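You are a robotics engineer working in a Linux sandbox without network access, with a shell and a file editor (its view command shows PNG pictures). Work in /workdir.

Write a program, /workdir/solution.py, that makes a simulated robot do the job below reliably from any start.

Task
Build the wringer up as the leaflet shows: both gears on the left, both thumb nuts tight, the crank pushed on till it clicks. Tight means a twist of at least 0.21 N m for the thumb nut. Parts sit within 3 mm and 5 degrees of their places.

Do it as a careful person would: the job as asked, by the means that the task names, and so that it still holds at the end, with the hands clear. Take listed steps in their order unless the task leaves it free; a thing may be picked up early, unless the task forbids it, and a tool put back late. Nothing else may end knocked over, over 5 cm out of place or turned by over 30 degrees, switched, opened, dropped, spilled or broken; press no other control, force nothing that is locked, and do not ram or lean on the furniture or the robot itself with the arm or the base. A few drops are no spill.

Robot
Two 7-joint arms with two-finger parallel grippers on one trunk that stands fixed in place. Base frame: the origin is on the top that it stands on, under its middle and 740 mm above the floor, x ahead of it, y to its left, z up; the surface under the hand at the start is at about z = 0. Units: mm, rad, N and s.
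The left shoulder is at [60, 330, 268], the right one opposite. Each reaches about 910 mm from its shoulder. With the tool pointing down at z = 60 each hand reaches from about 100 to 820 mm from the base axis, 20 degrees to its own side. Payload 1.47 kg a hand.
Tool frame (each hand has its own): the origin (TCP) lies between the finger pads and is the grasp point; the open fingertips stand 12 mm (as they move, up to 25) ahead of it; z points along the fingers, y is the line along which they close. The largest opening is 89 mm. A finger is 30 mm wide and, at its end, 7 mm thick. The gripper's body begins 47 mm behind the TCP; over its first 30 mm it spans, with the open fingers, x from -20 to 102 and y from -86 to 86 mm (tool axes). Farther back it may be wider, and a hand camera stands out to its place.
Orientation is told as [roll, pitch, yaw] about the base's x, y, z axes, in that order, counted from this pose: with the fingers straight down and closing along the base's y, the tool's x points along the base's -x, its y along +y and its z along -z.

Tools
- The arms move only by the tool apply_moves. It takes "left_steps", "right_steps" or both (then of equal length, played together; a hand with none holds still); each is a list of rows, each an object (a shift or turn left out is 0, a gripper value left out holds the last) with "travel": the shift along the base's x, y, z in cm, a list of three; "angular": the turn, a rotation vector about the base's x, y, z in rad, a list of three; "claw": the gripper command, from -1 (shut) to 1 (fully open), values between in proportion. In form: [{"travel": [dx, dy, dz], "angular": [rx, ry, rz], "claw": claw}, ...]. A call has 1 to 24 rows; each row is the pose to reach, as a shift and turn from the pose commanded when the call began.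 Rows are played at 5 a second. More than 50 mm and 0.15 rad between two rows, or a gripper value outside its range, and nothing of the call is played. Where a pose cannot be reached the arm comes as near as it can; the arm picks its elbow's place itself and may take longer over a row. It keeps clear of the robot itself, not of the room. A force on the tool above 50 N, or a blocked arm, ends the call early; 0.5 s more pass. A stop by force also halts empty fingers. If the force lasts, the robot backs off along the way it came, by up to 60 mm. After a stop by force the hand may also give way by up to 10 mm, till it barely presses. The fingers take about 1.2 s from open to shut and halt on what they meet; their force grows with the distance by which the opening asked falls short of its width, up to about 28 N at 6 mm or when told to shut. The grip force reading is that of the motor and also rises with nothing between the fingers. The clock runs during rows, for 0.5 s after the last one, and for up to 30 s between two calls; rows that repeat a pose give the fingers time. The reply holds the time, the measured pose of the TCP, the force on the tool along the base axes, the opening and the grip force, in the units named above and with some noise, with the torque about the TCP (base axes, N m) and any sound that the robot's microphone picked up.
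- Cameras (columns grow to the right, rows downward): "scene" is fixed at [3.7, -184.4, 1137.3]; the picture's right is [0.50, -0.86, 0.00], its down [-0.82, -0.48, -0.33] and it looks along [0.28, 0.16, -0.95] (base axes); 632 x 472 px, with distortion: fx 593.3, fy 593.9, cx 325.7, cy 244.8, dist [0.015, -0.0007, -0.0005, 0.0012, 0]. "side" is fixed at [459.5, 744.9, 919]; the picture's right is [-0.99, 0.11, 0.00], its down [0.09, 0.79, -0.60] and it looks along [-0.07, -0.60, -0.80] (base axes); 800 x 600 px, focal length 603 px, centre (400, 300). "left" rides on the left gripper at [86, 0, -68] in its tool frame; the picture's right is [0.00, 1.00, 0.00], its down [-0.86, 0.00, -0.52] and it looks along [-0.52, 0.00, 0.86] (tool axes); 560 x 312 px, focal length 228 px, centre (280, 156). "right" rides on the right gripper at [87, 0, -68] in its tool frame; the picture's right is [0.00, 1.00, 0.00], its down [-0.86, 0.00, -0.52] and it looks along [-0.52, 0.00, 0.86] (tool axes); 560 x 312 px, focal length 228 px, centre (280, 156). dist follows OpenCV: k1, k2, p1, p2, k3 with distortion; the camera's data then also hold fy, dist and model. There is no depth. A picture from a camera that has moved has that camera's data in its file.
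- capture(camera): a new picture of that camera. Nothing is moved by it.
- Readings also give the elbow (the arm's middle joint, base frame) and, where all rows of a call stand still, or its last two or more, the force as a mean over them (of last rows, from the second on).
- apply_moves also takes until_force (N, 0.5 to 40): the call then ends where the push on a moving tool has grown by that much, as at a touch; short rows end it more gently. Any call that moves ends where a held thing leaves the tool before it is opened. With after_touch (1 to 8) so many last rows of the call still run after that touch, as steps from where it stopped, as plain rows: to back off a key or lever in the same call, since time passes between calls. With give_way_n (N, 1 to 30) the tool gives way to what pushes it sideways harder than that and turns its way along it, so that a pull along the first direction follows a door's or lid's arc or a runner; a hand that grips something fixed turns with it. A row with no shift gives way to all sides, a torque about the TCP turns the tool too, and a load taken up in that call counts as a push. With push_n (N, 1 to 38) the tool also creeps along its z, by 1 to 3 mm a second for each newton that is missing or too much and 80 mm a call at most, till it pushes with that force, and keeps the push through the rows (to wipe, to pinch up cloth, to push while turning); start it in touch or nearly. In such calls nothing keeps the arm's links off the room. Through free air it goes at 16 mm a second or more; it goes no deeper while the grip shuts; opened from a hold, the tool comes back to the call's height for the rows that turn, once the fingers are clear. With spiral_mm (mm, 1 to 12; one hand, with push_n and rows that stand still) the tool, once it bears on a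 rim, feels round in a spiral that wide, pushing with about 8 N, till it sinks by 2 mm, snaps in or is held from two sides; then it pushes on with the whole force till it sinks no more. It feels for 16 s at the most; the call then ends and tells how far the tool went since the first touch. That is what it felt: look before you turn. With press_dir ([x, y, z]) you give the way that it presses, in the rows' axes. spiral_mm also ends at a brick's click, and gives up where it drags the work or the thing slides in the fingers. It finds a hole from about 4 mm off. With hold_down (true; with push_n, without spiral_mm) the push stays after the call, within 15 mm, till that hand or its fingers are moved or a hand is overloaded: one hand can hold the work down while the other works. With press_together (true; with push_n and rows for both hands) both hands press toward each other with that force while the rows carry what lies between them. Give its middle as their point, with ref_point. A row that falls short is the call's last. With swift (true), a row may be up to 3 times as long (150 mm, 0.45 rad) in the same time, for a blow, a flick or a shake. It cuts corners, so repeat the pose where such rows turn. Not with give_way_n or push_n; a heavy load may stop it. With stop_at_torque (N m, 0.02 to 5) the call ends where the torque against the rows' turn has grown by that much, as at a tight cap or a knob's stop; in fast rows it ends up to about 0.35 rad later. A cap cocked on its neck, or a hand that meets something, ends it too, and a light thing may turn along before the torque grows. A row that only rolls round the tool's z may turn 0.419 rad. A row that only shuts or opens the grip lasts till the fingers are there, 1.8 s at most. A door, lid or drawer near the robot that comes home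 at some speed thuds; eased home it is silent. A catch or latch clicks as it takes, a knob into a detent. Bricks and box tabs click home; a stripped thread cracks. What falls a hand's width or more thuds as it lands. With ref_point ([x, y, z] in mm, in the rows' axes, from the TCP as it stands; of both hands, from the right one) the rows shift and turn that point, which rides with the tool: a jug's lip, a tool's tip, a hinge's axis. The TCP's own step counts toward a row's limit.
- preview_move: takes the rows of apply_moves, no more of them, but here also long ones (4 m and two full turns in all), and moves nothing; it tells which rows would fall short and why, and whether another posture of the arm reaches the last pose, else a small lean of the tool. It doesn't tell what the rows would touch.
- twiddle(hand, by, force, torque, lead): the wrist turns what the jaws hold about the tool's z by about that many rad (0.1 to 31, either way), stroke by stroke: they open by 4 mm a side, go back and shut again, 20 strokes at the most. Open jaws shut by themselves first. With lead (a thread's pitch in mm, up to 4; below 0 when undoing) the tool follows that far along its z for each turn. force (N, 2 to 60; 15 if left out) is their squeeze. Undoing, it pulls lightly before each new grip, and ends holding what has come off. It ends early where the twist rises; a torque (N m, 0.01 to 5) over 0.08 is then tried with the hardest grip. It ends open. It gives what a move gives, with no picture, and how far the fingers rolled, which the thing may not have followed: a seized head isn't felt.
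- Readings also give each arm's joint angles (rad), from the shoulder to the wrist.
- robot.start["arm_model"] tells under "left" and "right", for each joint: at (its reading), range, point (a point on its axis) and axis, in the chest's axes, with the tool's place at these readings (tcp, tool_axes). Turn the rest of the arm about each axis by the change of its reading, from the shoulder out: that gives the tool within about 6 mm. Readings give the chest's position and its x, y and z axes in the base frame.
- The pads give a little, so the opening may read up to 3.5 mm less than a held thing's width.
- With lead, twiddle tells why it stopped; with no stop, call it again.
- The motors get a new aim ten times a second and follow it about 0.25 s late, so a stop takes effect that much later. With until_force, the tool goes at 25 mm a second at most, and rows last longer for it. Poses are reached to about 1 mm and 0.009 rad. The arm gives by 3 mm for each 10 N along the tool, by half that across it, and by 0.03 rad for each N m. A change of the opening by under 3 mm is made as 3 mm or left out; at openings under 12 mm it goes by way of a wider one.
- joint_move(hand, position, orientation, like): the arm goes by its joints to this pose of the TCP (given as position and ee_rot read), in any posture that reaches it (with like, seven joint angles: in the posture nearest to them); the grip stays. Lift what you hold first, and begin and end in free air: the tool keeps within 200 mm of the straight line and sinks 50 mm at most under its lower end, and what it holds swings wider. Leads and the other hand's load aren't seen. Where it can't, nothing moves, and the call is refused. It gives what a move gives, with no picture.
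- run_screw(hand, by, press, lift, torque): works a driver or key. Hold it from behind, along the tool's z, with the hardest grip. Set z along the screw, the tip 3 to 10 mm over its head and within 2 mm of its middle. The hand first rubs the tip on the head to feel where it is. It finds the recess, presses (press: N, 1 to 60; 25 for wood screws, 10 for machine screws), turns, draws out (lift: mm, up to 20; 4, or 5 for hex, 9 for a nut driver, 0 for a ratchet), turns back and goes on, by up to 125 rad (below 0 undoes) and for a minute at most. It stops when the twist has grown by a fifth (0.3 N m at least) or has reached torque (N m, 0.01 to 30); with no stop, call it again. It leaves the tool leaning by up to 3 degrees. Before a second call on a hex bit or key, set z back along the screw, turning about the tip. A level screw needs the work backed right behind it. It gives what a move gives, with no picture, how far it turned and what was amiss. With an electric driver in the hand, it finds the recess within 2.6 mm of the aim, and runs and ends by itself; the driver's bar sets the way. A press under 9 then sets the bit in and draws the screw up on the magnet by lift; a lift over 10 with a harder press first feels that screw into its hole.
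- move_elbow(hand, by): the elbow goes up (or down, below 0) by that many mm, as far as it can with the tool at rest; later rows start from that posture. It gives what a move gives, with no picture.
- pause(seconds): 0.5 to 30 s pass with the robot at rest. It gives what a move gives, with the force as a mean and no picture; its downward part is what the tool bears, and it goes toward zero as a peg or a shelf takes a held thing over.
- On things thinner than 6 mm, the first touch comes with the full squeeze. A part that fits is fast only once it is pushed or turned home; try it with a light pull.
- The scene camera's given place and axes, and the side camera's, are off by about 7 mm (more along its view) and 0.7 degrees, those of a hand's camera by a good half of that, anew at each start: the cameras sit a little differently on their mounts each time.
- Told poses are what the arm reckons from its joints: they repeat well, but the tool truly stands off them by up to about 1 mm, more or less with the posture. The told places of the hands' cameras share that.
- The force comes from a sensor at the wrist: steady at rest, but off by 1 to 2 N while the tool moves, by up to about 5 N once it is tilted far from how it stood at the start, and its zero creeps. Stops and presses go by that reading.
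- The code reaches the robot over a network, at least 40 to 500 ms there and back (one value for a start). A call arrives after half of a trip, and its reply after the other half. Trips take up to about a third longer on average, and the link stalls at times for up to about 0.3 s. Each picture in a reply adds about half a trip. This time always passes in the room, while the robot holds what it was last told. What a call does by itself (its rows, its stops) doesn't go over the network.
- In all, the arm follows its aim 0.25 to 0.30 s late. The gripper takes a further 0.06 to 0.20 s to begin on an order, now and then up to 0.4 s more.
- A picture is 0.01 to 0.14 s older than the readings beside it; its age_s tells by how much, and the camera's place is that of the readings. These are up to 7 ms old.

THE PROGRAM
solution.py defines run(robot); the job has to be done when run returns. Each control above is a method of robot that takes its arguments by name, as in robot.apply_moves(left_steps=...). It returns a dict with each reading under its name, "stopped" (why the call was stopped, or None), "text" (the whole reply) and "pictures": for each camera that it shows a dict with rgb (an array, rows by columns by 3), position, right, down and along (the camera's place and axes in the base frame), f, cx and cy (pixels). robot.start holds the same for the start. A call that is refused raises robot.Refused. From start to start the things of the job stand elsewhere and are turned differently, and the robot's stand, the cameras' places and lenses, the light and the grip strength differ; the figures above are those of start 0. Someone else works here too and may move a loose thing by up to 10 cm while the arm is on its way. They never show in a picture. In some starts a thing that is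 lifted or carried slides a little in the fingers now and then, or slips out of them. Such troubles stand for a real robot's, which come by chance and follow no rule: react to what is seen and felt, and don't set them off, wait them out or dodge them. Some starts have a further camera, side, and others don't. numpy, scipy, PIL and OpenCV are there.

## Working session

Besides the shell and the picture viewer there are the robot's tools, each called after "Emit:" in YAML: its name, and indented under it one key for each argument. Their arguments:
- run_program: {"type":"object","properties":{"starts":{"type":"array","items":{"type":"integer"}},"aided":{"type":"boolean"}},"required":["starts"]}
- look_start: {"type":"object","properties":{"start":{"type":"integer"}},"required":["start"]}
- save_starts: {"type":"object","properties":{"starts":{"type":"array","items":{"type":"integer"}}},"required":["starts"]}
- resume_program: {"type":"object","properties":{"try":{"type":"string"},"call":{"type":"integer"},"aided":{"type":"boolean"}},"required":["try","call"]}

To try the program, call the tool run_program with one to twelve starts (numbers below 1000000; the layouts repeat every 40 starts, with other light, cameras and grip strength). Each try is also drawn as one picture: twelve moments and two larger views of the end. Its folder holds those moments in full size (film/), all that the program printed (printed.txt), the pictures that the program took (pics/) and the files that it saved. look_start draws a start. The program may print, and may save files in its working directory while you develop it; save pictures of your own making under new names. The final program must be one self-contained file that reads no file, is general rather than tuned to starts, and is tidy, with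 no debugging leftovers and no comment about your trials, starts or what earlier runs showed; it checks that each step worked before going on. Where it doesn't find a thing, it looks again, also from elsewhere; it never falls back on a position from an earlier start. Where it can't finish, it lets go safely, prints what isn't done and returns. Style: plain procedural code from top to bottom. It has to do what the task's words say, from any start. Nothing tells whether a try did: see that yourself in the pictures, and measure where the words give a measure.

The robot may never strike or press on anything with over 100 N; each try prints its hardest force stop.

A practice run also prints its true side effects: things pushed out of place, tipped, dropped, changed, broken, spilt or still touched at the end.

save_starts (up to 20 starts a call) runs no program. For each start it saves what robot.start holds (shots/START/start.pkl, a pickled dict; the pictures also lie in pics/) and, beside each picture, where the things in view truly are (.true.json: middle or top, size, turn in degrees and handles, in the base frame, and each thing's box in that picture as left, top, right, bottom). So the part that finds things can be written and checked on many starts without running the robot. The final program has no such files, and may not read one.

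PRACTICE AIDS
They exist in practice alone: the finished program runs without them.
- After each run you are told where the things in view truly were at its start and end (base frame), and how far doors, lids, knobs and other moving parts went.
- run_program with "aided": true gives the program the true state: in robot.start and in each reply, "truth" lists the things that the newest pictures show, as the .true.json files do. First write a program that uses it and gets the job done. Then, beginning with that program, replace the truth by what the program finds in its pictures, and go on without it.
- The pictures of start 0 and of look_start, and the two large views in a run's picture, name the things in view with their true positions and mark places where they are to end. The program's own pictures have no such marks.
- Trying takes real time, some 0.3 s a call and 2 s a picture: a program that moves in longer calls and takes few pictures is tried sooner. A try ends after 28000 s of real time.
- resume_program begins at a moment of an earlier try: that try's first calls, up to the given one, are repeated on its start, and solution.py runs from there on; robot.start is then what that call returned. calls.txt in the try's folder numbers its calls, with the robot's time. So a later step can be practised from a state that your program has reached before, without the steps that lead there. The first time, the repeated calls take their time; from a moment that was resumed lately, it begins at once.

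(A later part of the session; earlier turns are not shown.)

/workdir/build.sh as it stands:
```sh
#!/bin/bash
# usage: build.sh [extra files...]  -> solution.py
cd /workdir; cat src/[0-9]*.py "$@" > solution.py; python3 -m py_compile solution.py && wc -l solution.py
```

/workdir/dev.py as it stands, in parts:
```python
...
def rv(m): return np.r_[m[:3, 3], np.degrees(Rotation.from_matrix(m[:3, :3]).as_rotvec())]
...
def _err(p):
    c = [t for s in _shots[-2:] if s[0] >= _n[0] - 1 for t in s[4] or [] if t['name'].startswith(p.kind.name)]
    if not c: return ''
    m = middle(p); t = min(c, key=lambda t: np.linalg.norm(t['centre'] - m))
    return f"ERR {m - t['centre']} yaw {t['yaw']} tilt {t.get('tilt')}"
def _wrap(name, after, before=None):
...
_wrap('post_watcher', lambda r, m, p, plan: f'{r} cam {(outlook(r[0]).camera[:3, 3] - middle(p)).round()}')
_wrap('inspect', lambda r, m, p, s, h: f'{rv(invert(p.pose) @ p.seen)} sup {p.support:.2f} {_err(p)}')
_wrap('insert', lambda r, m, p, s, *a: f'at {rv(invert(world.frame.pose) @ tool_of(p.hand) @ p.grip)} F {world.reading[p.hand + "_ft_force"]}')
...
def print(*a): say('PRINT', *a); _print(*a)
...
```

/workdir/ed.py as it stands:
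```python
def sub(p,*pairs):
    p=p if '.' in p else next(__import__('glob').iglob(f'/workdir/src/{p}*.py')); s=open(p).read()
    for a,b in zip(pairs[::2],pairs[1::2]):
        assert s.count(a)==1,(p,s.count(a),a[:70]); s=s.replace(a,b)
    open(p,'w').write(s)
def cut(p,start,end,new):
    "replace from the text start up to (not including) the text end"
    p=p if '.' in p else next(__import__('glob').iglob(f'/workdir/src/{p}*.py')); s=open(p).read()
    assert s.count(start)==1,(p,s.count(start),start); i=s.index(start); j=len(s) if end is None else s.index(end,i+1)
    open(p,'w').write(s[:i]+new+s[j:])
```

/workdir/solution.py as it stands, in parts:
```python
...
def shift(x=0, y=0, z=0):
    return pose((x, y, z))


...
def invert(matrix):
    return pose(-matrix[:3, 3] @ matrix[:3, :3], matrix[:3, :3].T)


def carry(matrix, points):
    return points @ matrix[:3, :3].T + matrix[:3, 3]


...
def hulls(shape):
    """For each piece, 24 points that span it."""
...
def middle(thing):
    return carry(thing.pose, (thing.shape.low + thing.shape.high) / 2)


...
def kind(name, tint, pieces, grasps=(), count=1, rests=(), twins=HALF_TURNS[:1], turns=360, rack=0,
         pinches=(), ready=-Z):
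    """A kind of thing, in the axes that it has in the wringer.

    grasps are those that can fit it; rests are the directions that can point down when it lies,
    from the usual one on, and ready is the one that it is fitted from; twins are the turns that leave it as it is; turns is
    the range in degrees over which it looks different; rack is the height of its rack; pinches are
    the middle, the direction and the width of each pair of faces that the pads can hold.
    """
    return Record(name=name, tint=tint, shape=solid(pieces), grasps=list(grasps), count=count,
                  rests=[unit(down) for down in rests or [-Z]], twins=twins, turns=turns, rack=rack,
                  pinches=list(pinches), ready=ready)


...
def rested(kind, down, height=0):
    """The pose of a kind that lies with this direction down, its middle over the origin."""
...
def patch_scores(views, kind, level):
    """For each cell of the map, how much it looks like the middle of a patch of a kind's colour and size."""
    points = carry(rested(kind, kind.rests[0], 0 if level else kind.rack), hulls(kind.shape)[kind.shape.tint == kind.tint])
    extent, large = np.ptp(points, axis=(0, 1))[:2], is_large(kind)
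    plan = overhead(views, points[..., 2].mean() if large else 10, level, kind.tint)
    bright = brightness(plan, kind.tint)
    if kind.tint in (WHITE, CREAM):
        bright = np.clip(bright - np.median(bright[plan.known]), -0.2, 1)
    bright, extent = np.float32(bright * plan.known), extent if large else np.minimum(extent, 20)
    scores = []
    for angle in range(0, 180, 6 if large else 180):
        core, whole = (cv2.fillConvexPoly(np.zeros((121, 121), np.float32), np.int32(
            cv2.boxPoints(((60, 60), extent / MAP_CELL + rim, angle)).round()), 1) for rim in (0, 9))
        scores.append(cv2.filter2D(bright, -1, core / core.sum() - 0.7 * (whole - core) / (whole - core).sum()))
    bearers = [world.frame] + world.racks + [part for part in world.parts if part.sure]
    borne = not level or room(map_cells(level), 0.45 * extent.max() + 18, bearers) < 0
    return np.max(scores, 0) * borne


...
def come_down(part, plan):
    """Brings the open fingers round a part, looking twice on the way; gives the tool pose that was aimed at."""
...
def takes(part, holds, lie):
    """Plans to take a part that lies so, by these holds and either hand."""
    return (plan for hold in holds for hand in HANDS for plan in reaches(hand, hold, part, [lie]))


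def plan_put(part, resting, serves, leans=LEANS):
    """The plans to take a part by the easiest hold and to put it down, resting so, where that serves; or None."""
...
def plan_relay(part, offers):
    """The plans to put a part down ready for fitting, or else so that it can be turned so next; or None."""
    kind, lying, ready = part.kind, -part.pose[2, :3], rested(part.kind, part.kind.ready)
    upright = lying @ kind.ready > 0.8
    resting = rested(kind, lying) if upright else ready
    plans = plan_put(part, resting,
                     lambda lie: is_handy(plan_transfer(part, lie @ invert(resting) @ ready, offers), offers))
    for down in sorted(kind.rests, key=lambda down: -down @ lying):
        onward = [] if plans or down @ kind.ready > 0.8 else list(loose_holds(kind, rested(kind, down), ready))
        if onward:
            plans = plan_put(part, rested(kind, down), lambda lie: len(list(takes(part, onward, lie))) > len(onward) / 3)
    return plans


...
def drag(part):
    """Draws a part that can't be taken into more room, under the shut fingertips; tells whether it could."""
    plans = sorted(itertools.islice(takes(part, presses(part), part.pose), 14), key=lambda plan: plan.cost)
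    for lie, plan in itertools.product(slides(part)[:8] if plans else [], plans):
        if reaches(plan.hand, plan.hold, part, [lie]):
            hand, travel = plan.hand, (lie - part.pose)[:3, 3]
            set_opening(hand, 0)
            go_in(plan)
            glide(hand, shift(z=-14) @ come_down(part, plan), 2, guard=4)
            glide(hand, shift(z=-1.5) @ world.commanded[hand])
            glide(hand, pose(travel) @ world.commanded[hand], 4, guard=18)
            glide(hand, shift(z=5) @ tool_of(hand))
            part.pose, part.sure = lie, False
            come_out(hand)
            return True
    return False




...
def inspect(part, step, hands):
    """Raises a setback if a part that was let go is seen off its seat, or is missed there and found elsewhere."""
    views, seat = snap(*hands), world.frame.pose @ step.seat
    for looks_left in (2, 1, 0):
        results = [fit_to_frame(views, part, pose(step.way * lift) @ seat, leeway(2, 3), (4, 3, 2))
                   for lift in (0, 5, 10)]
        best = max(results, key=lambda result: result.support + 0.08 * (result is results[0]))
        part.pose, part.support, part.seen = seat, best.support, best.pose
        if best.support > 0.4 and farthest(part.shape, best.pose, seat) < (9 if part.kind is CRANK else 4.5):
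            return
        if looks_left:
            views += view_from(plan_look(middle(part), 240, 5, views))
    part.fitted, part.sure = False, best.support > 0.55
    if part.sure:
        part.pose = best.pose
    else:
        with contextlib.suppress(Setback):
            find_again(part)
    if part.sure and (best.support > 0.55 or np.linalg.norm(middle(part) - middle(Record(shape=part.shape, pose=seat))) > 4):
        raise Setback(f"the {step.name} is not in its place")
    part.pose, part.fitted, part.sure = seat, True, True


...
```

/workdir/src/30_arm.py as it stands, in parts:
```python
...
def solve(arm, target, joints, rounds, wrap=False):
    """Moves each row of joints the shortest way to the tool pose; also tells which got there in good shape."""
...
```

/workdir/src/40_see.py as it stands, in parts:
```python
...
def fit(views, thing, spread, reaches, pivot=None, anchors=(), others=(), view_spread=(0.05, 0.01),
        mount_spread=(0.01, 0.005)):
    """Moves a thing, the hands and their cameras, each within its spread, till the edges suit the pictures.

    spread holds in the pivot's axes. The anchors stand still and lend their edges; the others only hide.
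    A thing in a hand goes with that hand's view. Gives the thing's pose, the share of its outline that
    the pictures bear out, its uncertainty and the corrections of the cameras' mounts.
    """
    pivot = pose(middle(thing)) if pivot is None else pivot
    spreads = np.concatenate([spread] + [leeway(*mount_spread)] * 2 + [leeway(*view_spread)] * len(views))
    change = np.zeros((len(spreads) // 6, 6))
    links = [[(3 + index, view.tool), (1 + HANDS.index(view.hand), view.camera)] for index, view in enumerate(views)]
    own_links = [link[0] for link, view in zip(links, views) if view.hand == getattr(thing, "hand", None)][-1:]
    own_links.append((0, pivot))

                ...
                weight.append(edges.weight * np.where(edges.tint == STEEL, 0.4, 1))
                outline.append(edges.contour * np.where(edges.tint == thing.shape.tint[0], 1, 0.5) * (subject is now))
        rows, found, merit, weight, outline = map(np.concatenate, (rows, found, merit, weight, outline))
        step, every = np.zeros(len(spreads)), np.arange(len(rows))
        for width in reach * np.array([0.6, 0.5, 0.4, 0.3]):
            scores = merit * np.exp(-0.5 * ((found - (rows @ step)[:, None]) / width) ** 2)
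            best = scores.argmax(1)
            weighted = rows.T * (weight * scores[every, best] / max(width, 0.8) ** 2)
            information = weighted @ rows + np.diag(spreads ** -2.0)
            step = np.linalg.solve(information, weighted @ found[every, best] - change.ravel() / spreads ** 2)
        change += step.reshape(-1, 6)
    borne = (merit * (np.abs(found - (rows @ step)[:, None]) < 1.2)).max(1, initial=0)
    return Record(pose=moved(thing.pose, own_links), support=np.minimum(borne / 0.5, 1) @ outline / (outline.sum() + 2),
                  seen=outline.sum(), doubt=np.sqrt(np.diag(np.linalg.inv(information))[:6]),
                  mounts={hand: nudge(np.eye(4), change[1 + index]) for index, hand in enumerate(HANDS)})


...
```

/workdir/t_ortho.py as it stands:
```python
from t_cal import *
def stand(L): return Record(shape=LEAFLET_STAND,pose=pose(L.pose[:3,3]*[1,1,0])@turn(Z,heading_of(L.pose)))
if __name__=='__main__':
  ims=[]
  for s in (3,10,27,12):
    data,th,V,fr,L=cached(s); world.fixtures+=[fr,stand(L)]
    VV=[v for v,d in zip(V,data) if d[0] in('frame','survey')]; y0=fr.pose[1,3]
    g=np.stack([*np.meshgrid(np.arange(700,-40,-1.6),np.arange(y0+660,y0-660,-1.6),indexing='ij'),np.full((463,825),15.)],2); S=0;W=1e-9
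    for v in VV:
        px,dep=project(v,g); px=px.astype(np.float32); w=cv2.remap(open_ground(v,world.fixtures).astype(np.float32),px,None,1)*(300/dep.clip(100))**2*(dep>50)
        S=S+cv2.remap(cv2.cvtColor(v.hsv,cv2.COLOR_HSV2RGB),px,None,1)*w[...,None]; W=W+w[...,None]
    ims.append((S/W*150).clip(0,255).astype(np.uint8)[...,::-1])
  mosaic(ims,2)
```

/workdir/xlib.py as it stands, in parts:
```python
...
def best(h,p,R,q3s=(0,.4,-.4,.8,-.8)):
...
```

```bash
cd /workdir && cat ed.py t_plan.py && awk 'length > 120 {print FILENAME": "FNR": "length}' src/*.py; which pyflakes pycodestyle flake8; python3 -c "import pyflakes" 
```

```text
def sub(p,*pairs):
    p=p if '.' in p else next(__import__('glob').iglob(f'/workdir/src/{p}*.py')); s=open(p).read()
    for a,b in zip(pairs[::2],pairs[1::2]):
        assert s.count(a)==1,(p,s.count(a),a[:70]); s=s.replace(a,b)
    open(p,'w').write(s)
def cut(p,start,end,new):
    "replace from the text start up to (not including) the text end"
    p=p if '.' in p else next(__import__('glob').iglob(f'/workdir/src/{p}*.py')); s=open(p).read()
    assert s.count(start)==1,(p,s.count(start),start); i=s.index(start); j=len(s) if end is None else s.index(end,i+1)
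    open(p,'w').write(s[:i]+new+s[j:])
from t_ortho import *
def scene(s):
    st=start(s); wake_up(Record(start=st)); th=truth(s)
    for f in glob.glob(f'runs/008_start{s}/data.pkl'): th=pickle.load(open(f,'rb'))[2]
    lf=next(t for t in th if t['name']=='leaflet'); dr=next(t for t in th if t['name']=='driven roller')
    x,y=round(dr['centre'][0]+90,-1),round(dr['centre'][1]-311,-1)
    world.frame=Record(shape=FRAME.shape,pose=shift(x,y)); world.leaflet=Record(shape=LEAFLET_STAND,pose=true_pose(lf)@turn(Y,28))
    world.fixtures+=[world.frame,world.leaflet]; world.unknown=[Record(shape=solid([box(220,1200,y+q*WORK_SPAN,y+q*2000,0,270,DARK) for q in (1,)]),pose=np.eye(4))]
    c=map_cells(0); world.table=(c[...,0]<700)&(c[...,1]>y-490)
    world.parts=[new_part(k) for k in KINDS for _ in range(k.count)]
    for t in th:
        if t['name'] in NAMES:
            p=true_pose(t)
            if t['name']=='feed board' and t.get('tilt',0)>15: p=pose(t['centre'])@turn(Y,-t['tilt'])@shift(z=-4)
            claim(new_part(NAMES[t['name']],p))
def deg(pl): return f'{np.degrees(np.arccos(min(-pl.path[0][2,2],1))):.0f}'
def dry(st,spares):
    "the planning of fetch without the robot"
    offers=[(h,hold,pl) for h in HANDS for hold in st.kind.grasps if (pl:=fittings(h,hold,st))]
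    if not offers: return spares[0],f'NOOFFER({st.name})'
    o=''; t1=time.time()
    for left in (3,2,1,0):
        ch=[(*pr,p) for p in spares if (pr:=plan_transfer(p,p.pose,offers))]; best=min(ch,key=lambda c:c[0],default=None)
        if left and not is_handy(best,offers):
            pr,p=next(((pr,p) for p in spares if (pr:=plan_relay(p,offers))),(None,None))
            if not pr and best is None: pr,p=next(((pr,p) for p in spares if (pr:=plan_rescue(p))),(None,None)); o+='X'*bool(pr)
            if pr:
                o+=f'R{pr[0].hand[0]}[{pr[0].cost:.1f} g{min(column_gap(pr[0].path,pr[0].rows).min(),99):.0f}]{deg(pr[0])}/{deg(pr[1])}>'; o+=f'h{pr[0].hold.lift}' if pr[0].hold.lift else ''; p.pose=shift(z=-pr[0].hold.lift)@pr[1].lie; continue
        if best is None: return spares[0],o+f'FAIL({st.name})'
        g=column_gap(best[1].path,best[1].rows).min()
        return best[3],o+f'{best[1].hand[0]}{best[0]:.1f}'+(f'(g{g:.0f})' if g<18 else '')+(f':{time.time()-t1:.0f}s' if time.time()-t1>8 else '')
if __name__=='__main__':
  for s in map(int,sys.argv[1:]):
    try: scene(s)
    except StopIteration: continue
    out=[]; t0=time.time()
    for st in STEPS:
        spares=[p for p in world.parts if p.kind is st.kind and not p.fitted and p.sure]
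        if not spares: out.append('?'); continue
        p,o=dry(st,spares); out.append(o)
        p.fitted=True; p.pose=world.frame.pose@st.seat
    print(s,world.frame.pose[:2,3],' '.join(out),round(time.time()-t0),flush=True)
src/20_parts.py: 65: 124
src/45_map.py: 67: 123
src/50_hold.py: 245: 121
src/60_fit.py: 236: 125which: no pyflakes in (/usr/local/sbin:/usr/local/bin:/usr/sbin:/usr/bin:/sbin:/bin)
which: no pycodestyle in (/usr/local/sbin:/usr/local/bin:/usr/sbin:/usr/bin:/sbin:/bin)
which: no flake8 in (/usr/local/sbin:/usr/local/bin:/usr/sbin:/usr/bin:/sbin:/bin)
Traceback (most recent call last):
  File "<string>", line 1, in <module>
    import pyflakes
ModuleNotFoundError: No module named 'pyflakes'
```

```bash
cd /workdir && rm -rf src_bak3 && cp -r src src_bak3 && cat > e.py <<'EOF'
from ed import *
import glob,re
cut('20','    grasps are those that can fit it;','    """\n    return Record(name=name, tint',
'''    grasps are those that can fit it. rests are the directions that can point down when it lies, from the
    usual one on, and ready is the one that it is fitted from. twins are the turns that leave it as it is,
    and turns is the range in degrees over which it looks different. rack is the height of its rack.
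    pinches are the middle, the direction and the width of each pair of faces that the pads can hold.
''')
sub('45','''    points = carry(rested(kind, kind.rests[0], 0 if level else kind.rack), hulls(kind.shape)[kind.shape.tint == kind.tint])
''','''    lie = rested(kind, kind.rests[0], 0 if level else kind.rack)
    points = carry(lie, hulls(kind.shape)[kind.shape.tint == kind.tint])
''')
sub('50','''            plans = plan_put(part, rested(kind, down), lambda lie: len(list(takes(part, onward, lie))) > len(onward) / 3)
''','''            plans = plan_put(part, rested(kind, down),
                             lambda lie: len(list(takes(part, onward, lie))) > len(onward) / 3)
''','shift(z=-14) @ come_down(part, plan), 2, guard=4','shift(z=-24) @ come_down(part, plan), 2, guard=4')
sub('60','''        part.pose, part.support, part.seen = seat, best.support, best.pose
''','''        part.pose, part.support = seat, best.support
''','''    part.fitted, part.sure = False, best.support > 0.55
''','''    seated = middle(part)
    part.fitted, part.sure = False, best.support > 0.55
''','''np.linalg.norm(middle(part) - middle(Record(shape=part.shape, pose=seat))) > 4):''','''np.linalg.norm(middle(part) - seated) > 4):''')
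files=sorted(glob.glob('src/*.py'))
for i,f in enumerate(files):
    s=open(f).read().strip('\n')+'\n'
    if i<len(files)-1: s+='\n\n'
    open(f,'w').write(s)
sub('dev.py',"_wrap('inspect', lambda r, m, p, s, h: f'{rv(invert(p.pose) @ p.seen)} sup {p.support:.2f} {_err(p)}')",
"_fits = []\n_wrap('fit_to_frame', lambda r, *a, **k: _fits.append(r))\n_wrap('inspect', lambda r, m, p, s, h: f'{rv(invert(p.pose) @ next((x.pose for x in _fits[::-1] if x.support == p.support), p.pose))} sup {p.support:.2f} {_err(p)}')")
EOF
PYTHONPATH=. python3 e.py && ./build.sh && awk 'length > 120 {print FILENAME": "FNR": "length}' solution.py; grep -n -B3 -A2 '^# ------' solution.py | head -120
cat > t_unused.py <<'EOF'
import ast,re,collections
s=open('solution.py').read(); t=ast.parse(s)
names=collections.Counter(n.id for n in ast.walk(t) if isinstance(n,ast.Name) and isinstance(n.ctx,ast.Load))
attrs=collections.Counter(n.attr for n in ast.walk(t) if isinstance(n,ast.Attribute) and isinstance(n.ctx,ast.Load))
for n in t.body:
    if isinstance(n,(ast.FunctionDef,ast.ClassDef)) and not names[n.name]: print('unused def',n.name)
    if isinstance(n,ast.Assign):
        for x in ast.walk(n):
            if isinstance(x,ast.Name) and isinstance(x.ctx,ast.Store) and not names[x.id]: print('unused const',x.id)
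for f in ast.walk(t):
    if isinstance(f,ast.FunctionDef):
        loads={n.id for n in ast.walk(f) if isinstance(n,ast.Name) and isinstance(n.ctx,ast.Load)}
        st={n.id for n in ast.walk(f) if isinstance(n,ast.Name) and isinstance(n.ctx,ast.Store)}|{a.arg for a in f.args.args}
        if st-loads-{'_'}: print(f.name,st-loads)
kw={k.arg for n in ast.walk(t) if isinstance(n,ast.Call) and getattr(n.func,'id','')=='Record' for k in n.keywords if k.arg}|{n.attr for n in ast.walk(t) if isinstance(n,ast.Attribute) and isinstance(n.ctx,ast.Store)}
print('attrs never read',[k for k in kw if not attrs[k]])
EOF
python3 t_unused.py
```

```text
2156 solution.py
42-    """The robot declined a call, and nothing moved."""
43-
44-
45:# ---------------------------------------------------------------- poses and solids
46-
47-def pose(position=(0, 0, 0), rotation=np.eye(3)):
--
244-    return carry(thing.pose, (thing.shape.low + thing.shape.high) / 2)
245-
246-
247:# ---------------------------------------------------------------- the things of the job
248-
249-HALF_TURNS = [turn(Z, 0), turn(Z, 180)]
--
404-    step("crank", CRANK, shift(0, -126.5, 88), 60, 16, -Y, shift(0, -134, 88))]
405-
406-
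407:# ---------------------------------------------------------------- the arms and the room that they need
408-
409-# Link, place from the shoulder with all joints at zero, and radius; the left arm is the mirror image.
--
718-    return []
719-
720-
721:# ---------------------------------------------------------------- moving
722-
723-def act(control, **arguments):
--
878-    world.parking = {hand: plan_parking(hand) for hand in HANDS}
879-
880-
881:# ---------------------------------------------------------------- pictures
882-
883-# Hue and its leeway in degrees, and the saturation from which a colour counts, against the table's grey.
--
984-    return seen
985-
986-
987:# ---------------------------------------------------------------- fitting solids to edges
988-
989-def visible_edges(view, thing, others, spacing=2.5):
--
1094-                  mounts={hand: nudge(np.eye(4), change[1 + index]) for index, hand in enumerate(HANDS)})
1095-
1096-
1097:# ---------------------------------------------------------------- finding things
1098-
1099-def rested(kind, down, height=0):
--
1216-    return sorted(plans, key=effort)
1217-
1218-
1219:# ---------------------------------------------------------------- the map of the table
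1220-
1221-RAISED = range(12, 180, 13)
--
1505-    raise Loss(f"the {part.kind.name} was not found")
1506-
1507-
1508:# ---------------------------------------------------------------- taking and putting down
1509-
1510-# The tool's lean in degrees, how far the fingertips' lower corner then stands behind what they pinch, and a price.
--
1814-    return False
1815-
1816-
1817:# ---------------------------------------------------------------- fitting parts to the wringer
1818-
1819-GRIP_LEEWAY = leeway((3, 0.5, 3), (0.7, 5, 0.7))
--
2103-        print(f"The {step.name} did not take its torque.")
2104-
2105-
2106:# ---------------------------------------------------------------- the job
2107-
2108-def free_hands():
unused def run
attrs never read ['seen', 'doubt']
```

```bash
cd /workdir && cat > e.py <<'EOF'
from ed import *
sub('40','''    the pictures bear out, its uncertainty and the corrections of the cameras' mounts.''','''    the pictures bear out and the corrections of the cameras' mounts.''',
'''                  seen=outline.sum(), doubt=np.sqrt(np.diag(np.linalg.inv(information))[:6]),
''','',
'''            information = weighted @ rows + np.diag(spreads ** -2.0)
            step = np.linalg.solve(information, weighted @ found[every, best] - change.ravel() / spreads ** 2)
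''','''            step = np.linalg.solve(weighted @ rows + np.diag(spreads ** -2.0),
                                   weighted @ found[every, best] - change.ravel() / spreads ** 2)
''')
EOF
PYTHONPATH=. python3 e.py && ./build.sh && python3 t_unused.py && head -12 t_ortho.py && (timeout 560 python3 t_plan.py 0 3 9 10 12 13 16 > o1.txt 2>&1 & timeout 560 python3 t_plan.py 20 21 30 33 34 35 38 > o2.txt 2>&1; wait; cat o1.txt o2.txt)
```

```text
2155 solution.py
unused def run
attrs never read []
from t_cal import *
def stand(L): return Record(shape=LEAFLET_STAND,pose=pose(L.pose[:3,3]*[1,1,0])@turn(Z,heading_of(L.pose)))
if __name__=='__main__':
  ims=[]
  for s in (3,10,27,12):
    data,th,V,fr,L=cached(s); world.fixtures+=[fr,stand(L)]
    VV=[v for v,d in zip(V,data) if d[0] in('frame','survey')]; y0=fr.pose[1,3]
    g=np.stack([*np.meshgrid(np.arange(700,-40,-1.6),np.arange(y0+660,y0-660,-1.6),indexing='ij'),np.full((463,825),15.)],2); S=0;W=1e-9
    for v in VV:
        px,dep=project(v,g); px=px.astype(np.float32); w=cv2.remap(open_ground(v,world.fixtures).astype(np.float32),px,None,1)*(300/dep.clip(100))**2*(dep>50)
        S=S+cv2.remap(cv2.cvtColor(v.hsv,cv2.COLOR_HSV2RGB),px,None,1)*w[...,None]; W=W+w[...,None]
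    ims.append((S/W*150).clip(0,255).astype(np.uint8)[...,::-1])
0 [340.  50.] l0.6 l0.4 r0.4 r1.0 l1.0 r0.6 l0.8(g14) l0.4 l0.5 r0.6 l0.5(g16) Rl[0.8 g18]20/20>l0.4:11s l2.5 l1.7 Rl[0.7 g99]20/20>Rl[3.7 g99]20/70>r6.3 29
3 [ 290. -100.] r0.7 l0.8 r4.8 r0.6 r0.6 l0.8 l3.0(g11) l0.5 l0.7(g17) r0.6 r4.5 Rr[0.8 g88]35/35>l1.3:11s l1.9 r1.6 Rl[0.8 g99]20/20>Rl[1.7 g99]20/70>r6.3 31
9 [290. 100.] l0.7 r0.6 r0.5 l4.3 l1.1 l2.0(g15) Rr[3.0 g34]65/65>l0.5:11s r0.5 r0.4 r0.6 l0.4 l0.6 l4.6 l2.2 Rl[0.7 g99]20/20>Rl[0.7 g99]20/70>r5.9 28
10 [340. -50.] r0.6 r0.7 l0.8 r0.5 r0.6 l0.8 l2.1 r1.9 Rr[2.7 g12]52/52>l0.5:10s r0.6 l0.5 r0.4 l1.9 l1.7 Rl[0.1 g99]0/0>Rl[2.2 g99]42/48>r4.8 28
12 [340.  50.] r0.7 l0.5 r0.8 r1.0 l1.0 l0.5 l0.9 r0.5 r0.4 r0.6 l0.5 Rl[1.0 g13]20/20>l0.4:15s l2.5 l1.7 Rl[0.1 g99]0/0>Rr[0.8 g99]20/70>r8.0 34
13 [290. 100.] r0.5 r2.1 l0.8 l4.3 l1.1 l1.7 l2.1 r0.7 l0.5 r0.6 l5.5(g8) Rl[0.8 g16]20/20>l0.4 l4.6 l2.2 Rl[0.8 g99]20/20>Rl[0.5 g99]20/70>r5.9 30
16 [340.  50.] r0.5 l0.6 l2.2 r1.0 l1.0 l0.8 Rr[2.7 g13]50/50>l0.6 l0.5 l0.5 r0.6 l0.6 Rl[0.6 g26]20/20>l0.4:11s l2.4 l1.6 Rl[0.1 g99]0/0>Rl[0.6 g99]20/70>r5.6 34
20 [290. 100.] r0.5 l1.7 l0.7 l4.3 l1.1 r0.7 Rl[1.6 g17]20/20>l0.6 r0.9 l5.5(g8) r0.6 l0.4 l0.5 l4.6 l3.2 Rl[0.6 g99]20/20>Rl[0.7 g99]20/70>r5.9 21
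21 [340. -50.] r0.7 l0.7 r1.7 r0.5 r0.6 l0.7 Rr[2.6 g14]50/50>l0.6 l0.5 r1.7 r0.6 l0.5 r2.7 l2.0 l1.7 Rl[0.8 g99]20/20>Rl[2.2 g99]42/48>r4.8 25
30 [290. 100.] l0.6 r5.6(g13) Rr[0.8 g19]20/20>r0.6 l4.3 l1.1 r3.4 Rl[1.2 g12]27/27>r0.7 l1.6 r1.7 r0.6 l0.5 Rl[0.9 g17]20/20>l0.4:12s l4.6 l2.2 Rl[0.2 g99]0/0>Rl[0.6 g99]20/70>r5.9 35
34 [340.  50.] r0.5 l0.4 l0.7 r1.0 l1.0 l0.6 l1.0 l0.4 r0.4 r0.6 Rl[1.1 g20]20/20>l0.4:23s Rr[2.7 g14]52/52>l0.3 l2.5 l1.7 Rl[0.1 g99]0/0>Rl[0.5 g99]20/70>r5.8 49
35 [290. 100.] r0.5 r0.7 l1.0 l4.3 l1.1 r0.6 r5.1 r0.6 r0.5 r0.6 l0.4 r4.6 l4.6 l2.2 Rl[0.2 g99]0/0>Rl[0.5 g99]20/70>r4.9(g16) 21
38 [ 340. -350.] r1.8 r1.0 r0.6 r1.1 r1.1 r0.6 r0.8 r1.6 Rr[2.6 g13]50/50>r4.1:8s r0.6 r0.6 r2.4 l2.3 r1.6 Rr[0.2 g99]0/0>Rr[0.9 g99]20/70>r6.0 20
```

```bash
cd /workdir && ./build.sh dev.py && cat lg.sh
```

```text
2269 solution.py
#!/bin/bash
# lg.sh run [from-pattern] [width]
sed -n "/${2:-=====}/,\$p" /workdir/runs/$1/log.txt | sed -e 's/ cpu [0-9.]*$//' -e 's/  */ /g' -e 's/\[ /[/g' -e 's/: the force on the tool changed by as much as was asked.*/ GUARD/' -e 's/stopped in row \([0-9]*\) ([a-z]* hand)/row \1/' -e 's/measure_grip/mg/' -e 's/apply_moves/am/' | grep -v 'do_step ok' | cut -c1-${3:-200}
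```

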